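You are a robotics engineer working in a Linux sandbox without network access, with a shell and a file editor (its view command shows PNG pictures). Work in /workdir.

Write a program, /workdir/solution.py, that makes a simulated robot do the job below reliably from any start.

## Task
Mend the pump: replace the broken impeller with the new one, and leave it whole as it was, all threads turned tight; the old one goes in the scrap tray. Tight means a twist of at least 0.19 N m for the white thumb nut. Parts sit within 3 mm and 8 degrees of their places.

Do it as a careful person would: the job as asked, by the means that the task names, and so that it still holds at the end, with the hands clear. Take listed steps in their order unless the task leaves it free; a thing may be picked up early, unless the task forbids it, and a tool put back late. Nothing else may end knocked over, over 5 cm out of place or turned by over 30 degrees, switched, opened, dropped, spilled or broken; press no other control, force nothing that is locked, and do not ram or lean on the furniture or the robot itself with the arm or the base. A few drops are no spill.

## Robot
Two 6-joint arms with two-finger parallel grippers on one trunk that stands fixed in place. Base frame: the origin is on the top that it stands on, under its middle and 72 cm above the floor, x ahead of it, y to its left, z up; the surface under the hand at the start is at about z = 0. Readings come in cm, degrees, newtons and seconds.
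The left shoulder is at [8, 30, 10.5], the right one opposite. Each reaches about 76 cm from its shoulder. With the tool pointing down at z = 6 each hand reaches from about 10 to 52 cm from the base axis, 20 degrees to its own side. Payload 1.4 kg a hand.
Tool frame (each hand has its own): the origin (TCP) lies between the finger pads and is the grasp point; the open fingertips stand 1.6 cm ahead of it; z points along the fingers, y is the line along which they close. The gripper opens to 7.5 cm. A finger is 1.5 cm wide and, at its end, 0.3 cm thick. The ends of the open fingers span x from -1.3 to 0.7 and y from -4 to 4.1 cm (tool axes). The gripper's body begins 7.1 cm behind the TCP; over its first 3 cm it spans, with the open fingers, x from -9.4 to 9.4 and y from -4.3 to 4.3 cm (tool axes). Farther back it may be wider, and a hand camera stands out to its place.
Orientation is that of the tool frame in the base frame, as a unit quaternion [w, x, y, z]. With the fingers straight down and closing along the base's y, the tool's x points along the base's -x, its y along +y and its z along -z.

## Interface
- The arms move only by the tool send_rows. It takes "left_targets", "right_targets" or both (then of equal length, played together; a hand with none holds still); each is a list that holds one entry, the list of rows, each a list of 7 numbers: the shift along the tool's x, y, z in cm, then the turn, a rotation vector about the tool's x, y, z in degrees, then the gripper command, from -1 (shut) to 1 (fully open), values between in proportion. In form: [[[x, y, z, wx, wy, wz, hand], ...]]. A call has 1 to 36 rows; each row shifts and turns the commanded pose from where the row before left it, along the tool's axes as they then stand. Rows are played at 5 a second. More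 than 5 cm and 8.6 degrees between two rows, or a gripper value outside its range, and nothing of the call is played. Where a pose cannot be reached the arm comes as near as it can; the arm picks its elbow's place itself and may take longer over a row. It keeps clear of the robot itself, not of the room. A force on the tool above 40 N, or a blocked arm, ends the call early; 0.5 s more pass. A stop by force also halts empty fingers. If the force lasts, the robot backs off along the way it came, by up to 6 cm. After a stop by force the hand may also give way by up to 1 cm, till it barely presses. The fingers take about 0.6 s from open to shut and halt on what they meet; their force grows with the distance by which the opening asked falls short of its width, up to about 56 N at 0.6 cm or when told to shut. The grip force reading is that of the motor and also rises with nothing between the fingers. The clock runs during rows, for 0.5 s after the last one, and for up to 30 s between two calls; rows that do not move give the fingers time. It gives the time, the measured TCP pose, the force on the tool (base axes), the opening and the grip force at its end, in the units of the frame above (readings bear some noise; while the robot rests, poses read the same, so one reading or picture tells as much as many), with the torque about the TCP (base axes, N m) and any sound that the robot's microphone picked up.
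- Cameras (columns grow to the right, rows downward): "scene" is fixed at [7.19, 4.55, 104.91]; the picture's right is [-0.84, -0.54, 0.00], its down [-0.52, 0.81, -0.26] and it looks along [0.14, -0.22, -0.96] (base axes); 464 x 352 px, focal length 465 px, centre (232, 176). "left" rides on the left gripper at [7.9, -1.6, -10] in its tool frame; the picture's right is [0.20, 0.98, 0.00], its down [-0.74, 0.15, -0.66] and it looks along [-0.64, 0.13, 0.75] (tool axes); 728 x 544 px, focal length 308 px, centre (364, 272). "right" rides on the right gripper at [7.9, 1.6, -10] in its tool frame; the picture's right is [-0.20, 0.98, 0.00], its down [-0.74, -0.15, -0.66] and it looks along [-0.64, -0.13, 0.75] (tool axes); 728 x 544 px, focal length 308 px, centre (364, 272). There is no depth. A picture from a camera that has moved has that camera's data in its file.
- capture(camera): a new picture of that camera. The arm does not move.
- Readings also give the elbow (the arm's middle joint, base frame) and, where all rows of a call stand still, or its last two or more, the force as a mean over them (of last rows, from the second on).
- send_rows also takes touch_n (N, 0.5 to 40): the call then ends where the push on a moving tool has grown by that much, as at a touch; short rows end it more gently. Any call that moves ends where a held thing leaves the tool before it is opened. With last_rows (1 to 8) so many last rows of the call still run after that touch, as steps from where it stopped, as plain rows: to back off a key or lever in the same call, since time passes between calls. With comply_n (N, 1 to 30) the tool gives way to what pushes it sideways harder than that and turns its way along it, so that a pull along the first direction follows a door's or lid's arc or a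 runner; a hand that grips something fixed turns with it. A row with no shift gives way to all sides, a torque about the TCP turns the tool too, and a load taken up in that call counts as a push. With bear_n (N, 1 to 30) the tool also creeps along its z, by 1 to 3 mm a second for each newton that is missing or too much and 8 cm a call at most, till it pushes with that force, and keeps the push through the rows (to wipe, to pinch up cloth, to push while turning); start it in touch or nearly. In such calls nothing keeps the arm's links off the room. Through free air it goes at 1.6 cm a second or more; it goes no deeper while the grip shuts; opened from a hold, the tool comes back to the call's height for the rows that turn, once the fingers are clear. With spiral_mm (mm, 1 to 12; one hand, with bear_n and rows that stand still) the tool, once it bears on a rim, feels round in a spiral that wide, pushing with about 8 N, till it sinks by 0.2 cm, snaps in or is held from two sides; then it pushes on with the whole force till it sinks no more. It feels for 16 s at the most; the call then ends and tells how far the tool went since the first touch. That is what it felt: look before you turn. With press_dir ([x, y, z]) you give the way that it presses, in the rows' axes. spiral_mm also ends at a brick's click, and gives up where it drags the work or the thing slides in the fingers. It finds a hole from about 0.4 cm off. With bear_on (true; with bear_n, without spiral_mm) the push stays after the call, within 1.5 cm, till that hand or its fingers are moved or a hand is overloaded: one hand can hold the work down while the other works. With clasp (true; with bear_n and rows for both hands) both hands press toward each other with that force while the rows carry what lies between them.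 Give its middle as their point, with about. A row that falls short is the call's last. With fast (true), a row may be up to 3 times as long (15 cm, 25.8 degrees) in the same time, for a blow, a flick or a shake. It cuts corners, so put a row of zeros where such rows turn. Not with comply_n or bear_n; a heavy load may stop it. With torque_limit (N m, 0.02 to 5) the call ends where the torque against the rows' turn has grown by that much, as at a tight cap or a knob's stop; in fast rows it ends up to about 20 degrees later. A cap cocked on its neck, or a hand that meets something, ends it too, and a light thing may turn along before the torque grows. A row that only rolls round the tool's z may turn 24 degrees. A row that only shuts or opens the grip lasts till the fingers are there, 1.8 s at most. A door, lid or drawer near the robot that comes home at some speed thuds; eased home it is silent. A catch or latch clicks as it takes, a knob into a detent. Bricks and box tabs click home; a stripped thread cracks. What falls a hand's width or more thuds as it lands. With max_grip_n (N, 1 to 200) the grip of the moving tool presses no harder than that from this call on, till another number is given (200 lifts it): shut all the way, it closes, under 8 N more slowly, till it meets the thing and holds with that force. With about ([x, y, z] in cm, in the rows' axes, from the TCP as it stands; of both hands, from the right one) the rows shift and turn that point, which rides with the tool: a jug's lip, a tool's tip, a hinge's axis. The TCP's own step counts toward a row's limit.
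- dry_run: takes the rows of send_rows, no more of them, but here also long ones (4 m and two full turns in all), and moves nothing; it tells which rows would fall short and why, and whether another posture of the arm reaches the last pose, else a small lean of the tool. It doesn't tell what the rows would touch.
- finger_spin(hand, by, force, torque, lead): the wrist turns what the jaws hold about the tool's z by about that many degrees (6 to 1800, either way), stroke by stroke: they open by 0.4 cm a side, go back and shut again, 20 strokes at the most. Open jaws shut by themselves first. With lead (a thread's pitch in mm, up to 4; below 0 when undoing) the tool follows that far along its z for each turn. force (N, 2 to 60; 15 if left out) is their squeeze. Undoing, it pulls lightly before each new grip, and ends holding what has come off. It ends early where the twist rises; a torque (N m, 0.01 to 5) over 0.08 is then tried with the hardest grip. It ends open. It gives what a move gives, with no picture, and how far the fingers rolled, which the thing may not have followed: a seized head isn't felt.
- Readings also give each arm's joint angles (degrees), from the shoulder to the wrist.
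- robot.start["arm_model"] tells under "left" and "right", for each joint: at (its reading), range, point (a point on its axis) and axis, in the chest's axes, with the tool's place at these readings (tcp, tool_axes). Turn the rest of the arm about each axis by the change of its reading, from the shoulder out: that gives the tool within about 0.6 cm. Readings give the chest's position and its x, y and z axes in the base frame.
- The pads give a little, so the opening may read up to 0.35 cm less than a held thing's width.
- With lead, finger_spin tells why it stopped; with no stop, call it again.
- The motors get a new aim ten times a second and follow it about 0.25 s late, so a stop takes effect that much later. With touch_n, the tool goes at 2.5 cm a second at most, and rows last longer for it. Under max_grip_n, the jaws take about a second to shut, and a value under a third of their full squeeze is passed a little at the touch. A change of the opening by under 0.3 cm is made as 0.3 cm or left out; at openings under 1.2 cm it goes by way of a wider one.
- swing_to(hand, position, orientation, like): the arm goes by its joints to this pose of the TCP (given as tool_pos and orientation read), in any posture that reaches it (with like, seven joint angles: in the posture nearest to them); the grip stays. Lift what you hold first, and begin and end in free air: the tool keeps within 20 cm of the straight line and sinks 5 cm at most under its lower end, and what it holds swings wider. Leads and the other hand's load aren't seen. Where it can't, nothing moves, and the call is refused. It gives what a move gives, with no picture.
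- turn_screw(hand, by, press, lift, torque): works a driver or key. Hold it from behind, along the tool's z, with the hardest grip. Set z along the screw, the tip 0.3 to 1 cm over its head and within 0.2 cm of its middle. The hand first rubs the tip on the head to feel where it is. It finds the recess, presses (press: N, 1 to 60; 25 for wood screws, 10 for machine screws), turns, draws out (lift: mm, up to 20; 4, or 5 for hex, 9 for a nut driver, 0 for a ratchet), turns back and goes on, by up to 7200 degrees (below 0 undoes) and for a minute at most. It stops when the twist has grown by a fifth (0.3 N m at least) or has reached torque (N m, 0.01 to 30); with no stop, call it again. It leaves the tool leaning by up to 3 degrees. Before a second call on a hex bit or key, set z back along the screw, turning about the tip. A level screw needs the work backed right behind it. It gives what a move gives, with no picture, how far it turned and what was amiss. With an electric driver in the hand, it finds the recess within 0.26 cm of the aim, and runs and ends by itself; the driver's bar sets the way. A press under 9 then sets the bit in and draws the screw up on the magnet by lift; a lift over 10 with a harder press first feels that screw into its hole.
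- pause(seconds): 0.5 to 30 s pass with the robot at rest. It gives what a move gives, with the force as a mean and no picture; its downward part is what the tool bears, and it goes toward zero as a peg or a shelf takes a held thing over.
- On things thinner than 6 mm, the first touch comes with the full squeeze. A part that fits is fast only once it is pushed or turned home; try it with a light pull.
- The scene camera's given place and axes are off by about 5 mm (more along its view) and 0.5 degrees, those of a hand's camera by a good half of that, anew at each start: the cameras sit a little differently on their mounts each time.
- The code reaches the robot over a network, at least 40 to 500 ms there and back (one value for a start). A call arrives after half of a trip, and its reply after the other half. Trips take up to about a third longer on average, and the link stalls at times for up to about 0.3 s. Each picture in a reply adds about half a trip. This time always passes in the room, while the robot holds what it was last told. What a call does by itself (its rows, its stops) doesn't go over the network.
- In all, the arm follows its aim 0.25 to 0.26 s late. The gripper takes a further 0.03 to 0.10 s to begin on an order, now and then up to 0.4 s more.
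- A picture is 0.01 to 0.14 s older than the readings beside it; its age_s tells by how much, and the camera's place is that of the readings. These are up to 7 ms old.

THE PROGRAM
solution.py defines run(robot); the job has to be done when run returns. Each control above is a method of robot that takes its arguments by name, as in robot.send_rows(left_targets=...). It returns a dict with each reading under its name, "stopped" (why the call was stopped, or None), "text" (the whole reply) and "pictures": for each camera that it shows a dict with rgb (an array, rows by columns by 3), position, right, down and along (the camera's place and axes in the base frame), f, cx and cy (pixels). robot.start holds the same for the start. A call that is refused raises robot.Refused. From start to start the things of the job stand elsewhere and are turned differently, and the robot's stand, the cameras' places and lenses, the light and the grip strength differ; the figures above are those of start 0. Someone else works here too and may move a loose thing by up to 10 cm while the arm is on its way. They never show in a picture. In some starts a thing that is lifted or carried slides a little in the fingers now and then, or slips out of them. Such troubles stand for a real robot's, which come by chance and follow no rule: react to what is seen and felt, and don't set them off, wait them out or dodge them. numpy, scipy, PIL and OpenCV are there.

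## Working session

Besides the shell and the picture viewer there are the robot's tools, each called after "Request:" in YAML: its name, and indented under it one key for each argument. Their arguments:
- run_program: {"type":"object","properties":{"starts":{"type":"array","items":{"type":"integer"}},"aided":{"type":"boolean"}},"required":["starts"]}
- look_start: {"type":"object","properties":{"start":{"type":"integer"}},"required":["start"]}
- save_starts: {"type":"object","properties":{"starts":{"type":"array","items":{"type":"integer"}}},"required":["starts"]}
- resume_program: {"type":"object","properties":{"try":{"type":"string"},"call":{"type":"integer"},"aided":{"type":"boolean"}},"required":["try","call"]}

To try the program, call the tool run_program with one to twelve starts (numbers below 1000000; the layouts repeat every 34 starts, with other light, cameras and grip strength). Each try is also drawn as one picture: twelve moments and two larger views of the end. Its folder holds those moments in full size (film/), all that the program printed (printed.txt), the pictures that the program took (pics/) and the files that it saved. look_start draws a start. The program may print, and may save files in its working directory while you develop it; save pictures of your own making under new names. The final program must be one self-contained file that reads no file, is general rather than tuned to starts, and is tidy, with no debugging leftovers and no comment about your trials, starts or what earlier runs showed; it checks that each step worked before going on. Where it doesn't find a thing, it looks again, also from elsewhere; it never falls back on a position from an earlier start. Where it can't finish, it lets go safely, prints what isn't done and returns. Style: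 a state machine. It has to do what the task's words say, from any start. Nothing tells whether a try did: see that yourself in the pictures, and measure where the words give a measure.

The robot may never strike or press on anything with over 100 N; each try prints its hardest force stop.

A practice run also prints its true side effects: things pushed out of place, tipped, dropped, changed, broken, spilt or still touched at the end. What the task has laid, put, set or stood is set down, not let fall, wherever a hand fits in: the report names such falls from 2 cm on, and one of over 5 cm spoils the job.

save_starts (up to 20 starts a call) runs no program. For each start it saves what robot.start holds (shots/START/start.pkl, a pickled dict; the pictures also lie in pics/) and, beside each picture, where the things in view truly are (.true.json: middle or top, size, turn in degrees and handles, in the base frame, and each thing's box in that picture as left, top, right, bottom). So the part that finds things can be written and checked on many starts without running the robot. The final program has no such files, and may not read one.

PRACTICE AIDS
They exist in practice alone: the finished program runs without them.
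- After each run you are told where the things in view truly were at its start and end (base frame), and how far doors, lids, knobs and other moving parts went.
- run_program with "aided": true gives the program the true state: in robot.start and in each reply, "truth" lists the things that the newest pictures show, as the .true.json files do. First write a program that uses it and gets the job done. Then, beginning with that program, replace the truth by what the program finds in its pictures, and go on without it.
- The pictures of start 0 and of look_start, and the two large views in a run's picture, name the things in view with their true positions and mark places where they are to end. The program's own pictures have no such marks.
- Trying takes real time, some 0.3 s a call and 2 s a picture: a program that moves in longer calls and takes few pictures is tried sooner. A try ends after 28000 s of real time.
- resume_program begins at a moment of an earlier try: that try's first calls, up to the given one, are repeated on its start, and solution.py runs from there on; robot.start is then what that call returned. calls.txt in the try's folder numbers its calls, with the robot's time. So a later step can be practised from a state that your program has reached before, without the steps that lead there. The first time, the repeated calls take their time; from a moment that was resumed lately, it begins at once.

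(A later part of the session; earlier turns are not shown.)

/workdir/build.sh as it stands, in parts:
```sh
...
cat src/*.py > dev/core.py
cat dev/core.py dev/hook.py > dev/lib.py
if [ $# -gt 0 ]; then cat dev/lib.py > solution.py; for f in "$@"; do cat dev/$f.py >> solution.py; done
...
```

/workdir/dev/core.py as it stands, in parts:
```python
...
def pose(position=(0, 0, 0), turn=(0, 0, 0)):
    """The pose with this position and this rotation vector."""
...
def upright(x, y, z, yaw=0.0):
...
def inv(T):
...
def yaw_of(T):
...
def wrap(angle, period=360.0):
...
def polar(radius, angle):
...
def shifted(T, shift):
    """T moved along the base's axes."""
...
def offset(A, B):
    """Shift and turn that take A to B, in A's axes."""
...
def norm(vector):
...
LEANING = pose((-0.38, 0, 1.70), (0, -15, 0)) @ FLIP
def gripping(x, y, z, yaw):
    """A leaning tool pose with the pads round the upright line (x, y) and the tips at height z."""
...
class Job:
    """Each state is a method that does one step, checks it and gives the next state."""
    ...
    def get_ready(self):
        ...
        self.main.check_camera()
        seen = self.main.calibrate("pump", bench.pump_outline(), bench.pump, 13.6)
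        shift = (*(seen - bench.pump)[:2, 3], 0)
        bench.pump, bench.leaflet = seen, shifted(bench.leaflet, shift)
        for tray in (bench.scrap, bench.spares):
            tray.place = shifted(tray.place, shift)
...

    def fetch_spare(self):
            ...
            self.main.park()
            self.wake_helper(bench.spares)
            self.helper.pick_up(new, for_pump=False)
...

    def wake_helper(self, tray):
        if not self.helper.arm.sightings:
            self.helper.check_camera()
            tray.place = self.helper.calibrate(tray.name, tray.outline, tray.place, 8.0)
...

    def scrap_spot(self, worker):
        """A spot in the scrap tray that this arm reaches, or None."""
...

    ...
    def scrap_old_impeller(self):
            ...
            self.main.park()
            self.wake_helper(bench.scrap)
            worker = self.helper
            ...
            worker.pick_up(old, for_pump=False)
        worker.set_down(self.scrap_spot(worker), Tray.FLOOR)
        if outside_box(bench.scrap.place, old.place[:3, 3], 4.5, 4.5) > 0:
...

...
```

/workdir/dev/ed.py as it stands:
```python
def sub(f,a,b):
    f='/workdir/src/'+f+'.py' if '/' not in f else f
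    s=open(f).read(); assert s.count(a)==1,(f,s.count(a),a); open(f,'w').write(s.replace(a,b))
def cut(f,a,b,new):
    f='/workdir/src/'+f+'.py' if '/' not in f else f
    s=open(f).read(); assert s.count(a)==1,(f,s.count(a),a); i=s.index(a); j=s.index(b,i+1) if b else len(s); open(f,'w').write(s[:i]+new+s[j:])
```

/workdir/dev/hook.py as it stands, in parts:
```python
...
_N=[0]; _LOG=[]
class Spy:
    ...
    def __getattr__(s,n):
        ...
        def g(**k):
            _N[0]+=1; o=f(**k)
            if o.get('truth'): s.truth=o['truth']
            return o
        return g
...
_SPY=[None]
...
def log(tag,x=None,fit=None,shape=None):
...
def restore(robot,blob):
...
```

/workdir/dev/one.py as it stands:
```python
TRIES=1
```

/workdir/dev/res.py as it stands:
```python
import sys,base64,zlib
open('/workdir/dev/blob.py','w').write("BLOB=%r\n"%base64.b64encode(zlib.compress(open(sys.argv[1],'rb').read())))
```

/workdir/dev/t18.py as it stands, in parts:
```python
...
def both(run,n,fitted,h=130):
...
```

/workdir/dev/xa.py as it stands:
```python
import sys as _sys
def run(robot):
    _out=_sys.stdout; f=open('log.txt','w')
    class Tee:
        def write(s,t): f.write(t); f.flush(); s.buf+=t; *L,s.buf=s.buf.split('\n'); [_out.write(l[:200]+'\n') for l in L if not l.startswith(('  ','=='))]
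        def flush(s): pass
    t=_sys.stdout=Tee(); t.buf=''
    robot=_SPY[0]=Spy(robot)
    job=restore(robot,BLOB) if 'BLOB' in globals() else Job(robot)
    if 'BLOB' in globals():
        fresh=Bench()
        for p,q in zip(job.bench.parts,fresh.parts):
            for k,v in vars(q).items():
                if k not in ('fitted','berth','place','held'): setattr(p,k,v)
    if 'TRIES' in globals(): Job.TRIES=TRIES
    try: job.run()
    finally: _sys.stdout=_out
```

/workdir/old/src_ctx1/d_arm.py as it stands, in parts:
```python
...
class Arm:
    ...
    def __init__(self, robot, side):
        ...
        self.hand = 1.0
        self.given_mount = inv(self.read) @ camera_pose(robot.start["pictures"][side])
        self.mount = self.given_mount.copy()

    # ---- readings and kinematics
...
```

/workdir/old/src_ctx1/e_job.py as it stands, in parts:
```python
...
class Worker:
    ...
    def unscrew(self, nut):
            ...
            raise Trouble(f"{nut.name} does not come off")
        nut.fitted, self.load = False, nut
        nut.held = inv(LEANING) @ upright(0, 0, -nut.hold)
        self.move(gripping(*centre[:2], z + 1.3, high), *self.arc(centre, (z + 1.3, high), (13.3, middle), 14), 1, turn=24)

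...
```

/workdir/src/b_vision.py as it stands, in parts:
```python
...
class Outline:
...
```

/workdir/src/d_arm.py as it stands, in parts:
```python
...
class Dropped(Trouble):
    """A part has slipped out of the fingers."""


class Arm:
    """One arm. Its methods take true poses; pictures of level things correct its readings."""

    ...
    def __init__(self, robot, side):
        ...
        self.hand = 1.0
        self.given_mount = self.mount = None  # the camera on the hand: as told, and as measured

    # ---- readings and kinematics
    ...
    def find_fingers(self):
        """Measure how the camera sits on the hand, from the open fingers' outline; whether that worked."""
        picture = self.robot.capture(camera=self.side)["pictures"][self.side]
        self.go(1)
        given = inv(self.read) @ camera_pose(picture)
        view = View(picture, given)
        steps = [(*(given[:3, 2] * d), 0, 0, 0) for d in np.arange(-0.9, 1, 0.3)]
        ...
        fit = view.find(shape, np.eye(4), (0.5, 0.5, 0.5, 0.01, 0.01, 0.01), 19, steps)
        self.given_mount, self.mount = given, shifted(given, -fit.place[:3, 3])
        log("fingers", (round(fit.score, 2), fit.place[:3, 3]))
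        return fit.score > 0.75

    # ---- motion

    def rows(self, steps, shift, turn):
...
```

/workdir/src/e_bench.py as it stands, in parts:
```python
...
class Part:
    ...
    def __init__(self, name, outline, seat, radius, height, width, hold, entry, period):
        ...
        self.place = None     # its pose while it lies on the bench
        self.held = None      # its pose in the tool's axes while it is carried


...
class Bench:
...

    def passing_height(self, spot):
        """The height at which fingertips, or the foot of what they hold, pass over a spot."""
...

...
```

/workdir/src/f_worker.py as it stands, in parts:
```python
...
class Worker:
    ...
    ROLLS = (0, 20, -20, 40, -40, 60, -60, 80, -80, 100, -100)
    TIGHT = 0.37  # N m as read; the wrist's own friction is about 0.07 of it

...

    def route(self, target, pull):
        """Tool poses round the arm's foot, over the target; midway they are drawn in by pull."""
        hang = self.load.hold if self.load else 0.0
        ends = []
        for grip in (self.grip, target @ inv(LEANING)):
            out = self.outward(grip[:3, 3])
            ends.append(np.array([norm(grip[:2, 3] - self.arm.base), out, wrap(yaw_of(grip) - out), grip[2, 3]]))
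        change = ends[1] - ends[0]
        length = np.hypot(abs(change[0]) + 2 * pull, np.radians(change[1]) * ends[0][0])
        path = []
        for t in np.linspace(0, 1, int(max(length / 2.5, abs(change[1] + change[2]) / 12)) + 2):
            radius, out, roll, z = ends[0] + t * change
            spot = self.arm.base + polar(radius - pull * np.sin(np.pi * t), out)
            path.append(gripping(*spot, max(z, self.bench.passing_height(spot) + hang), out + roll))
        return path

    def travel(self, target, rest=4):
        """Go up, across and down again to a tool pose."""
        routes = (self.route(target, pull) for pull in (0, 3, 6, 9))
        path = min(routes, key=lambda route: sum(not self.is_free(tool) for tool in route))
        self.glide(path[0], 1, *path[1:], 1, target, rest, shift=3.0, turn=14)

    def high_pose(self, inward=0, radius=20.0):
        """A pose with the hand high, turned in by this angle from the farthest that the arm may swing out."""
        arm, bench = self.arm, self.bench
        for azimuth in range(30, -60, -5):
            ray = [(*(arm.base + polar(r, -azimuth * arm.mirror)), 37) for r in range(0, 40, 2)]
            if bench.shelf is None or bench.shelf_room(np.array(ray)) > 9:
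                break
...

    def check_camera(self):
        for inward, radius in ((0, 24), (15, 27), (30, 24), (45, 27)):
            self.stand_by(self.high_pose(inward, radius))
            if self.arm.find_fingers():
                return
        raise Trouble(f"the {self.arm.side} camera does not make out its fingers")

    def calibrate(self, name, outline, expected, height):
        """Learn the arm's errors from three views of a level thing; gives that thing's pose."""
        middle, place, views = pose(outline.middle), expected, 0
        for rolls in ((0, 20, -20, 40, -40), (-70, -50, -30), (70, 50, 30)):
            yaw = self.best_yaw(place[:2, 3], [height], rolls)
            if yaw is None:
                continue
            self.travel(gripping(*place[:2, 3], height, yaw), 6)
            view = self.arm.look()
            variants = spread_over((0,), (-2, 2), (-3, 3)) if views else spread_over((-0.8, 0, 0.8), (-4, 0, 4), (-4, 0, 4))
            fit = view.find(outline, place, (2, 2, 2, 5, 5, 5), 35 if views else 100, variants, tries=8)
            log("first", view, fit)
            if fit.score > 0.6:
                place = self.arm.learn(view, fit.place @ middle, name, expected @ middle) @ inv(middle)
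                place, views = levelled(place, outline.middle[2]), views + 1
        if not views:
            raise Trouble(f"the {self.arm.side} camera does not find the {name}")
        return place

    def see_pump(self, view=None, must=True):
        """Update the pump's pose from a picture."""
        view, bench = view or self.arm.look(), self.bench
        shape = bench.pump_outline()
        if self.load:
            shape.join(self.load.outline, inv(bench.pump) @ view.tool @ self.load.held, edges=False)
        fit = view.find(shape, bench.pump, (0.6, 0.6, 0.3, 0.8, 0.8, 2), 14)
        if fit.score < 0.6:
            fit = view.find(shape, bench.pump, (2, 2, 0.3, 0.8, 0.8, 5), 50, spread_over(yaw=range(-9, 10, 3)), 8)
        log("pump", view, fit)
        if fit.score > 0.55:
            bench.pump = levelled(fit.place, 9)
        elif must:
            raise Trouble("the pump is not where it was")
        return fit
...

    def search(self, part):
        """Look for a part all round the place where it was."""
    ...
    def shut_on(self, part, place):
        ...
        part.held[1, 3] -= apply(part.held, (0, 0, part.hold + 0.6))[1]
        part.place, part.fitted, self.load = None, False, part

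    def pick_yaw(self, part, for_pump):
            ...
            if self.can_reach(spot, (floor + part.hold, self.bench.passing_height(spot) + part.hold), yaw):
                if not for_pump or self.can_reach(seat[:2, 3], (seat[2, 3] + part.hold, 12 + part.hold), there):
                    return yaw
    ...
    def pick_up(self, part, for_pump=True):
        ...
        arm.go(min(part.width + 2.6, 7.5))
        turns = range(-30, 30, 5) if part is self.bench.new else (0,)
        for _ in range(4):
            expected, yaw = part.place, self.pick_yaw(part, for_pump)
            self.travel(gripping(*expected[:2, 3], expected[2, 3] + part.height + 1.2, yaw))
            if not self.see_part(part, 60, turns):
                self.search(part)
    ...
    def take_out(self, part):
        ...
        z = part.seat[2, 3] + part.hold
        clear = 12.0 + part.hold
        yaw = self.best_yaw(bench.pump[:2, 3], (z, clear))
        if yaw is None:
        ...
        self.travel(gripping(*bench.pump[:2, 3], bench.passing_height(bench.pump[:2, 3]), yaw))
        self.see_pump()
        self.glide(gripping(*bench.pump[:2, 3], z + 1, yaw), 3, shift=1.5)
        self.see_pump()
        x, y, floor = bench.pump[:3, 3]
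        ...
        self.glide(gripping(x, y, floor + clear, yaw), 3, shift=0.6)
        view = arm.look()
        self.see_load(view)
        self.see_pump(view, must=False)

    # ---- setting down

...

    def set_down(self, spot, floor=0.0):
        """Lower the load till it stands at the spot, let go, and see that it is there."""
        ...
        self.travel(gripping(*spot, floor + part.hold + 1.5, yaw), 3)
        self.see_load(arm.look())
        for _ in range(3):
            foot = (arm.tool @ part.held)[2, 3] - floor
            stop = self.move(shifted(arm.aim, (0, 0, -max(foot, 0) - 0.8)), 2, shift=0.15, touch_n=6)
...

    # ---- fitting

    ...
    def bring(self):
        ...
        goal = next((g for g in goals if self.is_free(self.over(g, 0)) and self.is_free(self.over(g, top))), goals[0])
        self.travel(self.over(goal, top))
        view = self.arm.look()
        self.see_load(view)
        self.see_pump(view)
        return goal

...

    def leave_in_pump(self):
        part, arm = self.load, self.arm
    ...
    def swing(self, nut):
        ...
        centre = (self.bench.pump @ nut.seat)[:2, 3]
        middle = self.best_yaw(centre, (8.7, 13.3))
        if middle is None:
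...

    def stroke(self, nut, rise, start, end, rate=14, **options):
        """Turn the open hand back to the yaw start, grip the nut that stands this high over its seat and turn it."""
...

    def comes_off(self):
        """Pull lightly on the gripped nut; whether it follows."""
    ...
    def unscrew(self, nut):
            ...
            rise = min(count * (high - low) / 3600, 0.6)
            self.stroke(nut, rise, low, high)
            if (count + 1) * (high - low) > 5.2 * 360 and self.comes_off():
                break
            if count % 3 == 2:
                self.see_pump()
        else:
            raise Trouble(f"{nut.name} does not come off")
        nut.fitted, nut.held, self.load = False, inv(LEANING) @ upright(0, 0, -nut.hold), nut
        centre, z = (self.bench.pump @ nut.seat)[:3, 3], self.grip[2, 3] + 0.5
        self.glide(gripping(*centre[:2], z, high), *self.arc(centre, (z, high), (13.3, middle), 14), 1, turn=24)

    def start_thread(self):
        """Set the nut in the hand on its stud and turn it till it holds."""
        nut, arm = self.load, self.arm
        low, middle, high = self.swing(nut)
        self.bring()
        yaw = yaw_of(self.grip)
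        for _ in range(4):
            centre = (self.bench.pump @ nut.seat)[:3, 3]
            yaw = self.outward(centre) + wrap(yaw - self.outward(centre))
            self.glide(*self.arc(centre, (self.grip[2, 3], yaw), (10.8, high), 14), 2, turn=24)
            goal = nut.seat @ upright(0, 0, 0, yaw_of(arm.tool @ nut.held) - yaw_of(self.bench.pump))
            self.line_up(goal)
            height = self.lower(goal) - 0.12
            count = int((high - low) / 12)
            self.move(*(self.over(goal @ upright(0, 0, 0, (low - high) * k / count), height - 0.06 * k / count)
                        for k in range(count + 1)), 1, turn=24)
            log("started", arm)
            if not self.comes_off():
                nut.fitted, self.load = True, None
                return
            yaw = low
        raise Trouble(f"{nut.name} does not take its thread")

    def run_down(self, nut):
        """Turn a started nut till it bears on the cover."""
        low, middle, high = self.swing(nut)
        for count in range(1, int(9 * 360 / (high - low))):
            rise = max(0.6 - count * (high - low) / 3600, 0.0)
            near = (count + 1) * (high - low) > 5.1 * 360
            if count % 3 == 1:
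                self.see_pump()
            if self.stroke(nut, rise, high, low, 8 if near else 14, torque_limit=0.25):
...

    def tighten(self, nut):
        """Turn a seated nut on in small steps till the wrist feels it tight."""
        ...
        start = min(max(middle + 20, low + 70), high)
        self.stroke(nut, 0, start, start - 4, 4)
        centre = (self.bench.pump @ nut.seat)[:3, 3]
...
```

```bash
cd /workdir; ls runs/017_start5/pics | grep png | tr '\n' ' '; grep -c capture runs/017_start5/calls.txt; head -12 runs/017_start5/calls.txt | tr '\n' ';'; cat runs/017_start18/calls.txt | awk '{print $4}' | sort | uniq -c
```

```text
000_left.png 000_right.png 000_scene.png 001_scene.png 007_right.png 010_right.png 013_right.png 016_right.png 020_left.png 023_left.png 026_left.png 029_left.png 033_left.png 035_left.png 042_left.png 048_left.png 054_right.png 063_right.png 069_right.png 075_right.png 090_right.png 094_right.png 097_right.png 105_right.png 110_right.png 115_right.png 120_right.png 134_right.png 137_right.png 140_right.png 27
1 0.2 s capture;2 9.9 s send_rows;3 13.0 s send_rows;4 15.8 s send_rows;5 16.3 s capture;6 23.0 s send_rows;7 23.4 s capture;8 28.5 s send_rows;9 28.9 s capture;10 35.1 s send_rows;11 35.5 s capture;12 42.9 s send_rows;     71 capture
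    243 send_rows
```

```bash
cd /workdir; python3 - <<'E'
import sys; sys.path.insert(0,'dev')
from ed import *
sub('d_arm','''        self.go(1)
        given = inv(self.read) @ camera_pose(picture)
''','''        given = self.given_mount
''')
sub('d_arm','''        self.given_mount, self.mount = given, shifted(given, -fit.place[:3, 3])
        log("fingers", (round(fit.score, 2), fit.place[:3, 3]))
        return fit.score > 0.75
''','''        log("fingers", (round(fit.score, 2), fit.place[:3, 3]))
        if fit.score > 0.75:
            self.mount = shifted(given, -fit.place[:3, 3])
        return fit.score > 0.75
''')
sub('d_arm','''        self.given_mount = self.mount = None  # the camera on the hand: as told, and as measured
''','''        self.given_mount = inv(self.read) @ camera_pose(robot.start["pictures"][side])
        self.mount = None  # the camera's pose on the hand, once it has been measured
''')
sub('d_arm','''    """A part has slipped out of the fingers."""
''','''    """A part has slipped out of the fingers."""

    def __init__(self, part):
        super().__init__(f"the {part.name} slipped out of the fingers")
''')
sub('e_bench','''        self.held = None      # its pose in the tool's axes while it is carried
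''','''        self.gripped = None   # its pose in the tool's axes as it was gripped,
        self.held = None      # and as it was last seen there
''')
sub('e_bench','''    def passing_height(self''','''    def floor(self, spot):
        """The height of what a part lies on at this spot."""
        point = (*spot[:2], 0)
        if any(outside_box(tray.place, point, 6.7, 6.7) < 0 for tray in (self.scrap, self.spares)):
            return Tray.FLOOR
        return 0.75 if outside_box(self.pump, point, 8.4, 6.67) < 0 else 0.0

    def passing_height(self''')
cut('f_worker','    def route(','    def high_pose(','''    def route(self, target, pull):
        """Tool poses round the arm's foot, over the target; midway they are drawn in by pull."""
        hang = max(self.load.hold, -(LEANING @ self.load.held)[2, 3]) if self.load else 0.0
        ends = []
        for grip in (self.grip, target @ inv(LEANING)):
            out = self.outward(grip[:3, 3])
            ends.append(np.array([norm(grip[:2, 3] - self.arm.base), out, wrap(yaw_of(grip) - out), grip[2, 3]]))
        change = ends[1] - ends[0]
        length = np.hypot(abs(change[0]) + 2 * pull, np.radians(change[1]) * ends[0][0])
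        path = []
        for t in np.linspace(0, 1, int(max(length / 2.5, abs(change[1] + change[2]) / 12)) + 2):
            radius, out, roll, z = ends[0] + t * change
            spot = self.arm.base + polar(radius - pull * np.sin(np.pi * t), out)
            path.append(gripping(*spot, max(z, self.bench.passing_height(spot) + hang), out + roll))
        return path

    def best_route(self, target):
        routes = (self.route(target, pull) for pull in (0, 3, 6, 9))
        return min(routes, key=lambda route: sum(not self.is_free(tool) for tool in route))

    def travel(self, target, rest=4):
        """Go up, across and down again to a tool pose."""
        path = self.best_route(target)
        self.glide(path[0], 1, *path[1:], 1, target, rest, shift=3.0, turn=14)
        if norm((self.arm.tool - target)[:3, 3]) > 2.5:
            raise Trouble(f"the {self.arm.side} arm was held up on its way")

''')
cut('f_worker','    def check_camera(','    def search(','''    def check_camera(self):
        for inward, radius in ((0, 24), (15, 27), (30, 24), (45, 27)):
            if self.arm.mount is not None:
                return
            self.stand_by(self.high_pose(inward, radius))
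            self.arm.find_fingers()
        if self.arm.mount is None:
            raise Trouble(f"the {self.arm.side} camera does not make out its fingers")

    def locate(self, view, outline, prior, least, turns=(0,)):
        """Fit a level thing near its prior pose; the search widens while the fit scores under least."""
        fit = view.find(outline, prior, (1, 1, 0.3, 1.5, 1.5, 4), 14, spread_over(yaw=turns), 6)
        for reach, heights, tilts in ((60, (-0.6, 0, 0.6), (-1.5, 1.5)),
                                      (130, np.linspace(-1.4, 1.4, 5), (-4.5, -1.5, 1.5, 4.5))):
            if fit.score < least:
                steps = spread_over(heights, tilts, turns if len(turns) > 1 else (-4, 0, 4))
                fit = best_of([fit, view.find(outline, prior, (3, 3, heights[-1], 5, 5, 5), reach, steps, 10)])
        return fit

    def calibrate(self):
        """Learn the arm's errors from three views of the pump."""
        bench, shape = self.bench, self.bench.pump_outline()
        for rolls in ((0, 20, -20, 40, -40), (-70, -50, -30), (70, 50, 30)):
            yaw = self.best_yaw(bench.pump[:2, 3], [14], rolls)
            if yaw is None:
                continue
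            self.travel(gripping(*bench.pump[:2, 3], 14, yaw), 6)
            view = self.arm.look()
            fit = self.locate(view, shape, bench.pump, 0.75)
            log("first", view, fit)
            if fit.score > 0.6:
                bench.pump = levelled(self.arm.learn(view, shape, fit.place, 0, anchored=True), 9)
        if not self.arm.sightings:
            raise Trouble(f"the {self.arm.side} camera does not find the pump")

    def see_pump(self, view=None, learn=False):
        """Update the pump's pose from a picture."""
        view, bench = view or self.arm.look(), self.bench
        shape = bench.pump_outline()
        if self.load:
            shape.join(self.load.outline, inv(bench.pump) @ view.tool @ self.load.held, edges=False)
        fit = self.locate(view, shape, bench.pump, 0.62)
        log("pump", view, fit)
        if fit.score < 0.55:
            raise Trouble("the pump is not where it was")
        bench.pump = levelled(self.arm.learn(view, shape, fit.place, 0) if learn and fit.score > 0.7 else fit.place, 9)

    def see_load(self, view):
        """Update how the load sits in the fingers; whether that is still much as it was gripped."""
        part = self.load
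        prior = view.tool @ part.gripped
        pivot = part.gripped[1, :3]
        slides = [(0, 0, z, *(pivot * angle)) for z in np.arange(part.hold - part.height, 0.5, 0.3)
                  for angle in range(-20, 21, 5)]
        firm = view.find(part.outline, prior, (0.2, 0.2, 0.08, 2.5, 2.5, 2), 10)
        loose = view.find(part.outline, prior, (1, 1, 1, 8, 8, 8), 70, slides, 12)
        change = offset(prior, loose.place)
        slid = loose.support > firm.support + 0.08 and (norm(change[:3]) > 0.5 or norm(change[3:5]) > 4)
        fit = loose if slid else firm
        log("load", view, fit)
        log("slid" if slid else "  firm", (round(firm.support, 2), round(loose.support, 2), change))
        if fit.score > 0.4:
            part.held = inv(view.tool) @ fit.place
        return fit.score > 0.4 and not slid

    def check_load(self):
        """Take a picture in which the load has to sit as it was gripped."""
        view = self.arm.look()
        if not self.see_load(view):
            raise Trouble(f"the {self.load.name} has slid in the fingers")
        return view

    def is_part(self, view, part, fit):
        """Whether a fit is a good one of this part, rather than of another or of the table's grain."""
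        others = [p.place[:2, 3] for p in self.bench.parts if p is not part and p.place is not None]
        return (fit.score > 0.55 and fit.count > 0.4 * len(part.outline.points)
                and all(norm(fit.place[:2, 3] - spot) > 1.5 for spot in others) and stands_out(view, part, fit.place))

    def see_part(self, part):
        """Update the pose of a part that stands on the bench from a picture; whether it is there."""
        view = self.arm.look()
        turns = range(-30, 30, 10) if part is self.bench.new else (0,)
        fit = self.locate(view, part.outline, part.place, 0.68, turns)
        log(part.name, view, fit)
        if not self.is_part(view, part, fit):
            return False
        place = self.arm.learn(view, part.outline, fit.place, self.bench.floor(fit.place[:, 3]))
        part.place = levelled(place, part.outline.middle[2])
        return True

''')
sub('f_worker','''        part.place, part.fitted, self.load = None, False, part
''','''        part.place, part.fitted, part.gripped, self.load = None, False, part.held, part
''')
sub('f_worker','(seat[2, 3] + part.hold, 12 + part.hold)','(seat[2, 3] + part.hold, self.bench.ceiling + part.hold)')
sub('f_worker','''        turns = range(-30, 30, 5) if part is self.bench.new else (0,)
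        for _ in range(4):''','''        for _ in range(4):''')
sub('f_worker','''            self.travel(gripping(*expected[:2, 3], expected[2, 3] + part.height + 1.2, yaw))
            if not self.see_part(part, 60, turns):''','''            hover = part.height + (1.5 if arm.sightings else 4)
            self.travel(gripping(*expected[:2, 3], expected[2, 3] + hover, yaw))
            if not self.see_part(part):''')
sub('f_worker','        clear = 12.0 + part.hold\n','        clear = 13.0 + part.hold\n')
sub('f_worker','''yaw))
        self.see_pump()
        self.glide(gripping(*bench.pump[:2, 3], z + 1, yaw)''','''yaw))
        self.see_pump(learn=True)
        self.glide(gripping(*bench.pump[:2, 3], z + 1, yaw)''')
sub('f_worker','''        view = arm.look()
        self.see_load(view)
        self.see_pump(view, must=False)

    # ---- setting''','''        self.see_load(arm.look())

    # ---- setting''')
cut('f_worker','    def set_down(','    # ---- fitting','''    def set_down(self, spot):
        """Lower the load till it stands at the spot, let go, and see that it is there."""
        part, arm, floor = self.load, self.arm, self.bench.floor(spot)
        yaw = self.yaw_at(spot, part, floor)
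        if yaw is None:
            raise Trouble(f"the place for the {part.name} is out of reach")
        self.travel(gripping(*spot, floor + part.height + 1.0, yaw), 3)
        self.see_load(arm.look())
        facing = yaw_of(arm.tool @ part.held)
        self.glide(upright(*spot, floor + 1.2, facing) @ inv(part.held), 1, shift=1)
        for _ in range(3):
            foot = (arm.tool @ part.held)[2, 3] - floor
            stop = self.move(shifted(arm.aim, (0, 0, -max(foot, 0) - 0.8)), 2, shift=0.15, touch_n=6)
            log("touch", arm)
            if stop and (arm.tool @ part.held)[2, 3] < floor + 0.7:
                break
        part.place, self.load = levelled(arm.tool @ part.held, 0), None
        arm.go(part.width + 1.6, 1, shifted(arm.aim, (0, 0, part.height - part.hold + 1.2)), 4, shift=1.5)
        self.see_part(part)

''')
cut('f_worker','''        self.travel(self.over(goal, top))
''','    def leave_in_pump','''        outside = [tool for tool in self.best_route(self.over(goal, top))
                   if norm((tool @ part.held - bench.pump)[:2, 3]) > part.radius + 7]
        if outside and part.radius > 2:
            self.travel(outside[-1], 2)
            self.check_load()
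        self.travel(self.over(goal, top))
        self.see_pump(self.check_load(), learn=True)
        return goal

    def line_up(self, goal):
        """Hold the load just over its stud or shaft, by pictures that show both."""
        arm, height = self.arm, self.load.entry + 0.35
        self.glide(self.over(goal, height + 0.5), 2, shift=1.5)
        for _ in range(4):
            arm.settle(self.over(goal, height))
            self.see_pump(self.check_load())
            log("lined", (offset(self.bench.pump @ goal, arm.tool @ self.load.held), arm.reply["clock"]))
            if norm((self.over(goal, height) - arm.tool)[:2, 3]) < 0.1:
                break

    def press(self, goal, force, seconds, **options):
        """Push the load straight down; gives its height over the goal."""
        down = self.arm.tool[:3, :3].T @ (0, 0, -1)
        self.move(int(5 * seconds), bear_n=force, press_dir=[round(float(v), 3) for v in down], **options)
        log("press", self.arm)
        log("height", round(self.height_over(goal), 2))
        return self.height_over(goal)

    def enter(self, goal):
        """Bring the load down onto its stud or shaft, feeling round for it if need be; whether it went on."""
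        entry = self.load.entry
        self.line_up(goal)
        if self.press(goal, 5, 1.4) > entry - 0.1:
            self.press(goal, 8, 1, spiral_mm=4)
        if self.height_over(goal) < entry - 0.1:
            return True
        self.move(shifted(self.arm.aim, (0, 0, 0.9)), 2, shift=0.3)
        return False

    def fit_in(self, push):
        """Put the load on its shaft or studs and push it home."""
        part = self.load
        goal = self.bring()
        if not any(self.enter(goal) for _ in range(3)):
            raise Trouble(f"the {part.name} does not go on")
        if self.press(goal, push, 1.5 + 0.6 * self.height_over(goal)) > 0.35:
            self.press(goal, push + 6, 1, spiral_mm=2)
        if self.height_over(goal) > 0.35:
            raise Trouble(f"the {part.name} does not go home")
        self.leave_in_pump()

''')
sub('f_worker','''        self.see_pump(view)
        steps = spread''','''        self.see_pump(view)
        steps = spread''')
cut('f_worker','    def stroke(','    def comes_off','''    def stroke(self, nut, rise, start, end, look=False, rate=14, **options):
        """Turn the open hand back to the yaw start, grip the nut that stands this high over its seat and turn it."""
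        centre = (self.bench.pump @ nut.seat)[:3, 3]
        z, yaw = centre[2] + nut.hold + rise, self.yaw_about(centre)
        ready = [3.9, *self.arc(centre, (z, yaw), (z, start), 22), 2]
        if look:
            self.glide(*ready, 2, turn=24)
            self.see_pump()
            centre = (self.bench.pump @ nut.seat)[:3, 3]
            z = centre[2] + nut.hold + rise
            ready = [gripping(*centre[:2], z, start)]
        turning = [*self.arc(centre, (z, start), (z + (end - start) / 3600, end), rate), 1]
        if options:
            self.glide(*ready, 0.0, turn=24)
            stop = self.move(*turning, turn=rate + 0.4, **options)
        else:
            stop = self.glide(*ready, 0.0, *turning, turn=24)
        log("stroke", self.arm)
        if abs(self.arm.gap - nut.width) > 0.35:
            raise Trouble(f"the fingers did not get {nut.name}")
        return stop

    def yaw_about(self, centre):
        """The hand's yaw, counted from the direction of a point from the arm's foot."""
        return self.outward(centre) + wrap(yaw_of(self.grip) - self.outward(centre))

''')
sub('f_worker','''        self.see_pump()
        centre = (self.bench.pump @ nut.seat)[:3, 3]
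        self.glide(*self.arc(centre, (11.5''','''        self.see_pump(learn=True)
        centre = (self.bench.pump @ nut.seat)[:3, 3]
        self.glide(*self.arc(centre, (11.5''')
sub('f_worker','self.stroke(nut, rise, low, high)','self.stroke(nut, rise, low, high, look=count % 4 == 1)')
sub('f_worker','''            if count % 3 == 2:
                self.see_pump()
''','')
sub('f_worker','''        nut.fitted, nut.held, self.load = False, inv(LEANING) @ upright(0, 0, -nut.hold), nut
''','''        nut.fitted, self.load = False, nut
        nut.held = nut.gripped = inv(LEANING) @ upright(0, 0, -nut.hold)
''')
sub('f_worker','(8.7, 13.3))','(8.7, 13.8))')
sub('f_worker','(z, high), (13.3, middle), 14)','(z, high), (13.8, middle), 14)')
cut('f_worker','    def start_thread(','    def tighten(','''    def start_thread(self):
        """Set the nut in the hand on its stud and turn it till it holds."""
        nut, arm = self.load, self.arm
        low, middle, high = self.swing(nut)
        start, end = min(middle + 60, high), max(middle - 60, low)
        self.bring()
        for _ in range(4):
            centre = (self.bench.pump @ nut.seat)[:3, 3]
            self.glide(*self.arc(centre, (self.grip[2, 3], self.yaw_about(centre)), (10.8, start), 14), 2, turn=24)
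            if not self.enter(nut.seat @ upright(0, 0, 0, yaw_of(arm.tool @ nut.held) - yaw_of(self.bench.pump))):
                continue
            axis = pose((arm.tool @ nut.held)[:3, 3])
            turns = np.linspace(0, end - start, int((start - end) / 12) + 1)
            self.move(*(axis @ upright(0, 0, turn / 3600 - 0.1, turn) @ inv(axis) @ arm.aim for turn in turns), 1, turn=24)
            log("started", arm)
            if not self.comes_off():
                nut.fitted, self.load = True, None
                return
        raise Trouble(f"{nut.name} does not take its thread")

    def run_down(self, nut):
        """Turn a started nut till it bears on the cover."""
        low, middle, high = self.swing(nut)
        for count in range(int(9 * 360 / (high - low))):
            turned = 120 + count * (high - low)
            rate = 8 if turned + high - low > 5.1 * 360 else 14
            if self.stroke(nut, max(0.6 - turned / 3600, 0), high, low, count % 4 == 0, rate, torque_limit=0.25):
                return
        raise Trouble(f"{nut.name} does not come to its seat")

''')
sub('f_worker','self.stroke(nut, 0, start, start - 4, 4)','self.stroke(nut, 0, start, start - 4, rate=4)')
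sub('f_worker','TIGHT = 0.37','TIGHT = 0.40')
sub('f_worker','''        for inward, radius in ((0, 24), (15, 27), (30, 24), (45, 27)):
            if self.arm.mount is not None:
                return
            self.stand_by(self.high_pose(inward, radius))
            self.arm.find_fingers()
''','''        for inward, radius in ((0, 24), (15, 27), (30, 24), (45, 27)):
            if self.arm.mount is None:
                self.stand_by(self.high_pose(inward, radius))
                self.arm.find_fingers()
''')
sub('d_arm','''        return fit.score > 0.75
''','')
sub('d_arm',"open fingers' outline; whether that worked.","open fingers' outline.")
sub('g_job','''        seen = self.main.calibrate("pump", bench.pump_outline(), bench.pump, 13.6)
        shift = (*(seen - bench.pump)[:2, 3], 0)
        bench.pump, bench.leaflet = seen, shifted(bench.leaflet, shift)
''','''        surveyed = bench.pump
        self.main.calibrate()
        shift = (*(bench.pump - surveyed)[:2, 3], 0)
        bench.leaflet = shifted(bench.leaflet, shift)
''')
sub('g_job','self.wake_helper(bench.spares)','self.helper.check_camera()')
sub('g_job','self.wake_helper(bench.scrap)','self.helper.check_camera()')
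cut('g_job','    def wake_helper','    def scrap_spot','')
sub('g_job','worker.set_down(self.scrap_spot(worker), Tray.FLOOR)','worker.set_down(self.scrap_spot(worker))')
sub('dev/hook.py',"            _N[0]+=1; o=f(**k)\n","            _N[0]+=1; o=f(**k)\n            _pk.dump((_N[0],n,k,{a:b for a,b in o.items() if a not in('pictures','text')},{c:{a:b for a,b in p.items() if a!='rgb'} for c,p in o.get('pictures',{}).items()}),open('calls.pk','ab'))\n")
open('dev/xa.py','w').write('''import sys as _sys
def run(robot):
    _out=_sys.stdout; f=open('log.txt','w')
    class Tee:
        def write(s,t): f.write(t); f.flush(); s.buf+=t; *L,s.buf=s.buf.split('\\n'); [_out.write(l[:200]+'\\n') for l in L if not l.startswith(('  ','=='))]
        def flush(s): pass
    t=_sys.stdout=Tee(); t.buf=''
    robot=_SPY[0]=Spy(robot); job=None
    if 'BLOBS' in globals() and robot.start['clock']>1:
        key=min(BLOBS,key=lambda c:abs(c-robot.start['clock'])); job=restore(robot,BLOBS[key]); fresh=Job.__new__(Job)
        for p,q in zip(job.bench.parts,Bench().parts):
            for k,v in vars(q).items():
                if k not in ('fitted','berth','place','held','gripped') or not hasattr(p,k): setattr(p,k,v)
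        for w in job.workers:
            if w.arm.sightings and isinstance(w.arm.sightings[0][2],str):
                w.arm.sightings=[(j,T,E[2,3],np.array([0,0,12,4,4,0.])) for j,T,n,E in w.arm.sightings]
    job=job or Job(robot)
    if 'TRIES' in globals(): Job.TRIES=TRIES
    try: experiment(job,robot) if 'experiment' in globals() else job.run()
    finally: _sys.stdout=_out
''')
open('dev/res.py','w').write('''import sys,base64,zlib,os,re
B={}
for f in sys.argv[1:]:
    n=int(re.search(r'state_(\\d+)',f).group(1)); t=[float(l.split()[1]) for l in open(os.path.dirname(f)+'/calls.txt') if l.split()[0]==str(n)][0]
    B[t]=base64.b64encode(zlib.compress(open(f,'rb').read())); print(f,n,t)
open('/workdir/dev/blob.py','w').write("BLOBS=%r\\n"%B)
''')
E
ls runs/017_start7/state* runs/017_start26/state* | xargs -n1 basename | tr '\n' ' '; sed -n '/def search/,/picking up/p' src/f_worker.py
```

```text
state_000_survey.pk state_005_get_ready.pk state_015_fetch_spare.pk state_015_take_off_nut.pk state_047_take_off_nut.pk state_079_take_off_nut.pk state_000_survey.pk state_004_get_ready.pk state_014_fetch_spare.pk state_047_take_off_nut.pk state_076_take_off_nut.pk state_108_take_off_nut.pk state_137_take_off_cover.pk state_137_take_off_nut.pk state_153_take_off_cap.pk state_169_scrap_old_impeller.pk state_185_fit_new_impeller.pk state_213_fit_cap.pk state_236_fit_cover.pk state_260_screw_on_nut.pk state_309_screw_on_nut.pk     def search(self, part):
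        """Look for a part all round the place where it was."""
        centre, floor = part.place[:2, 3], part.place[2, 3]
        yaws = yaw_of(part.place) + (np.arange(-60, 60, 5) if part.radius > 2 else np.zeros(1))
        for away, roll in ((0, 0), (0, 60), (0, -60), (8, 0), (-8, 0)):
            yaw = self.outward(centre) + roll
            spots = (centre + polar(away - back, yaw) for back in (5, 8, 11, 14))
            spot = next((s for s in spots if self.can_reach(s, [13], yaw)), None)
            if spot is None:
                continue
            self.travel(gripping(*spot, 13, yaw))
            view = self.arm.look()
            spots = [centre + step for step in grid((-12, 12), (-12, 12), 4)]
            for fit in view.hunt(part.outline, spots, 4, floor, yaws, (1, 1, 0.3, 1, 1, 5), 12):
                log("search", view, fit)
                if self.is_part(view, part, fit):
                    part.place = levelled(fit.place, part.outline.middle[2])
                    return
        raise Trouble(f"the {part.name} is not to be found")

    # ---- picking up
```

```bash
cd /workdir && cat build.sh && wc -l src/* && ls runs | tail -30
```

```text
#!/bin/bash
# ./build.sh            -> final solution.py (log lines stripped)
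# ./build.sh x1 x2 ...  -> dev solution.py (core + hook + dev files)
cd /workdir
cat src/*.py > dev/core.py
cat dev/core.py dev/hook.py > dev/lib.py
if [ $# -gt 0 ]; then cat dev/lib.py > solution.py; for f in "$@"; do cat dev/$f.py >> solution.py; done
else grep -vE '^\s*log\(' dev/core.py | python3 -c "import sys;print(sys.stdin.read().rstrip())" > solution.py; fi
python3 -c "import ast;ast.parse(open('solution.py').read())"
   93 src/a_geometry.py
  309 src/b_vision.py
   80 src/c_shapes.py
  207 src/d_arm.py
  175 src/e_bench.py
  556 src/f_worker.py
  187 src/g_job.py
 1607 total
004_start0
005_start3
006_start3
007_start3
008_start3
009_start3
009_start6
010_start0
010_start3
010_start8
011_start3
012_start3
012_start5
012_start8
013_start3
013_start5
013_start8
014_start3
015_start18
015_start2
015_start3
015_start7
017_start0
017_start18
017_start2
017_start26
017_start3
017_start5
017_start7
017_start8
```

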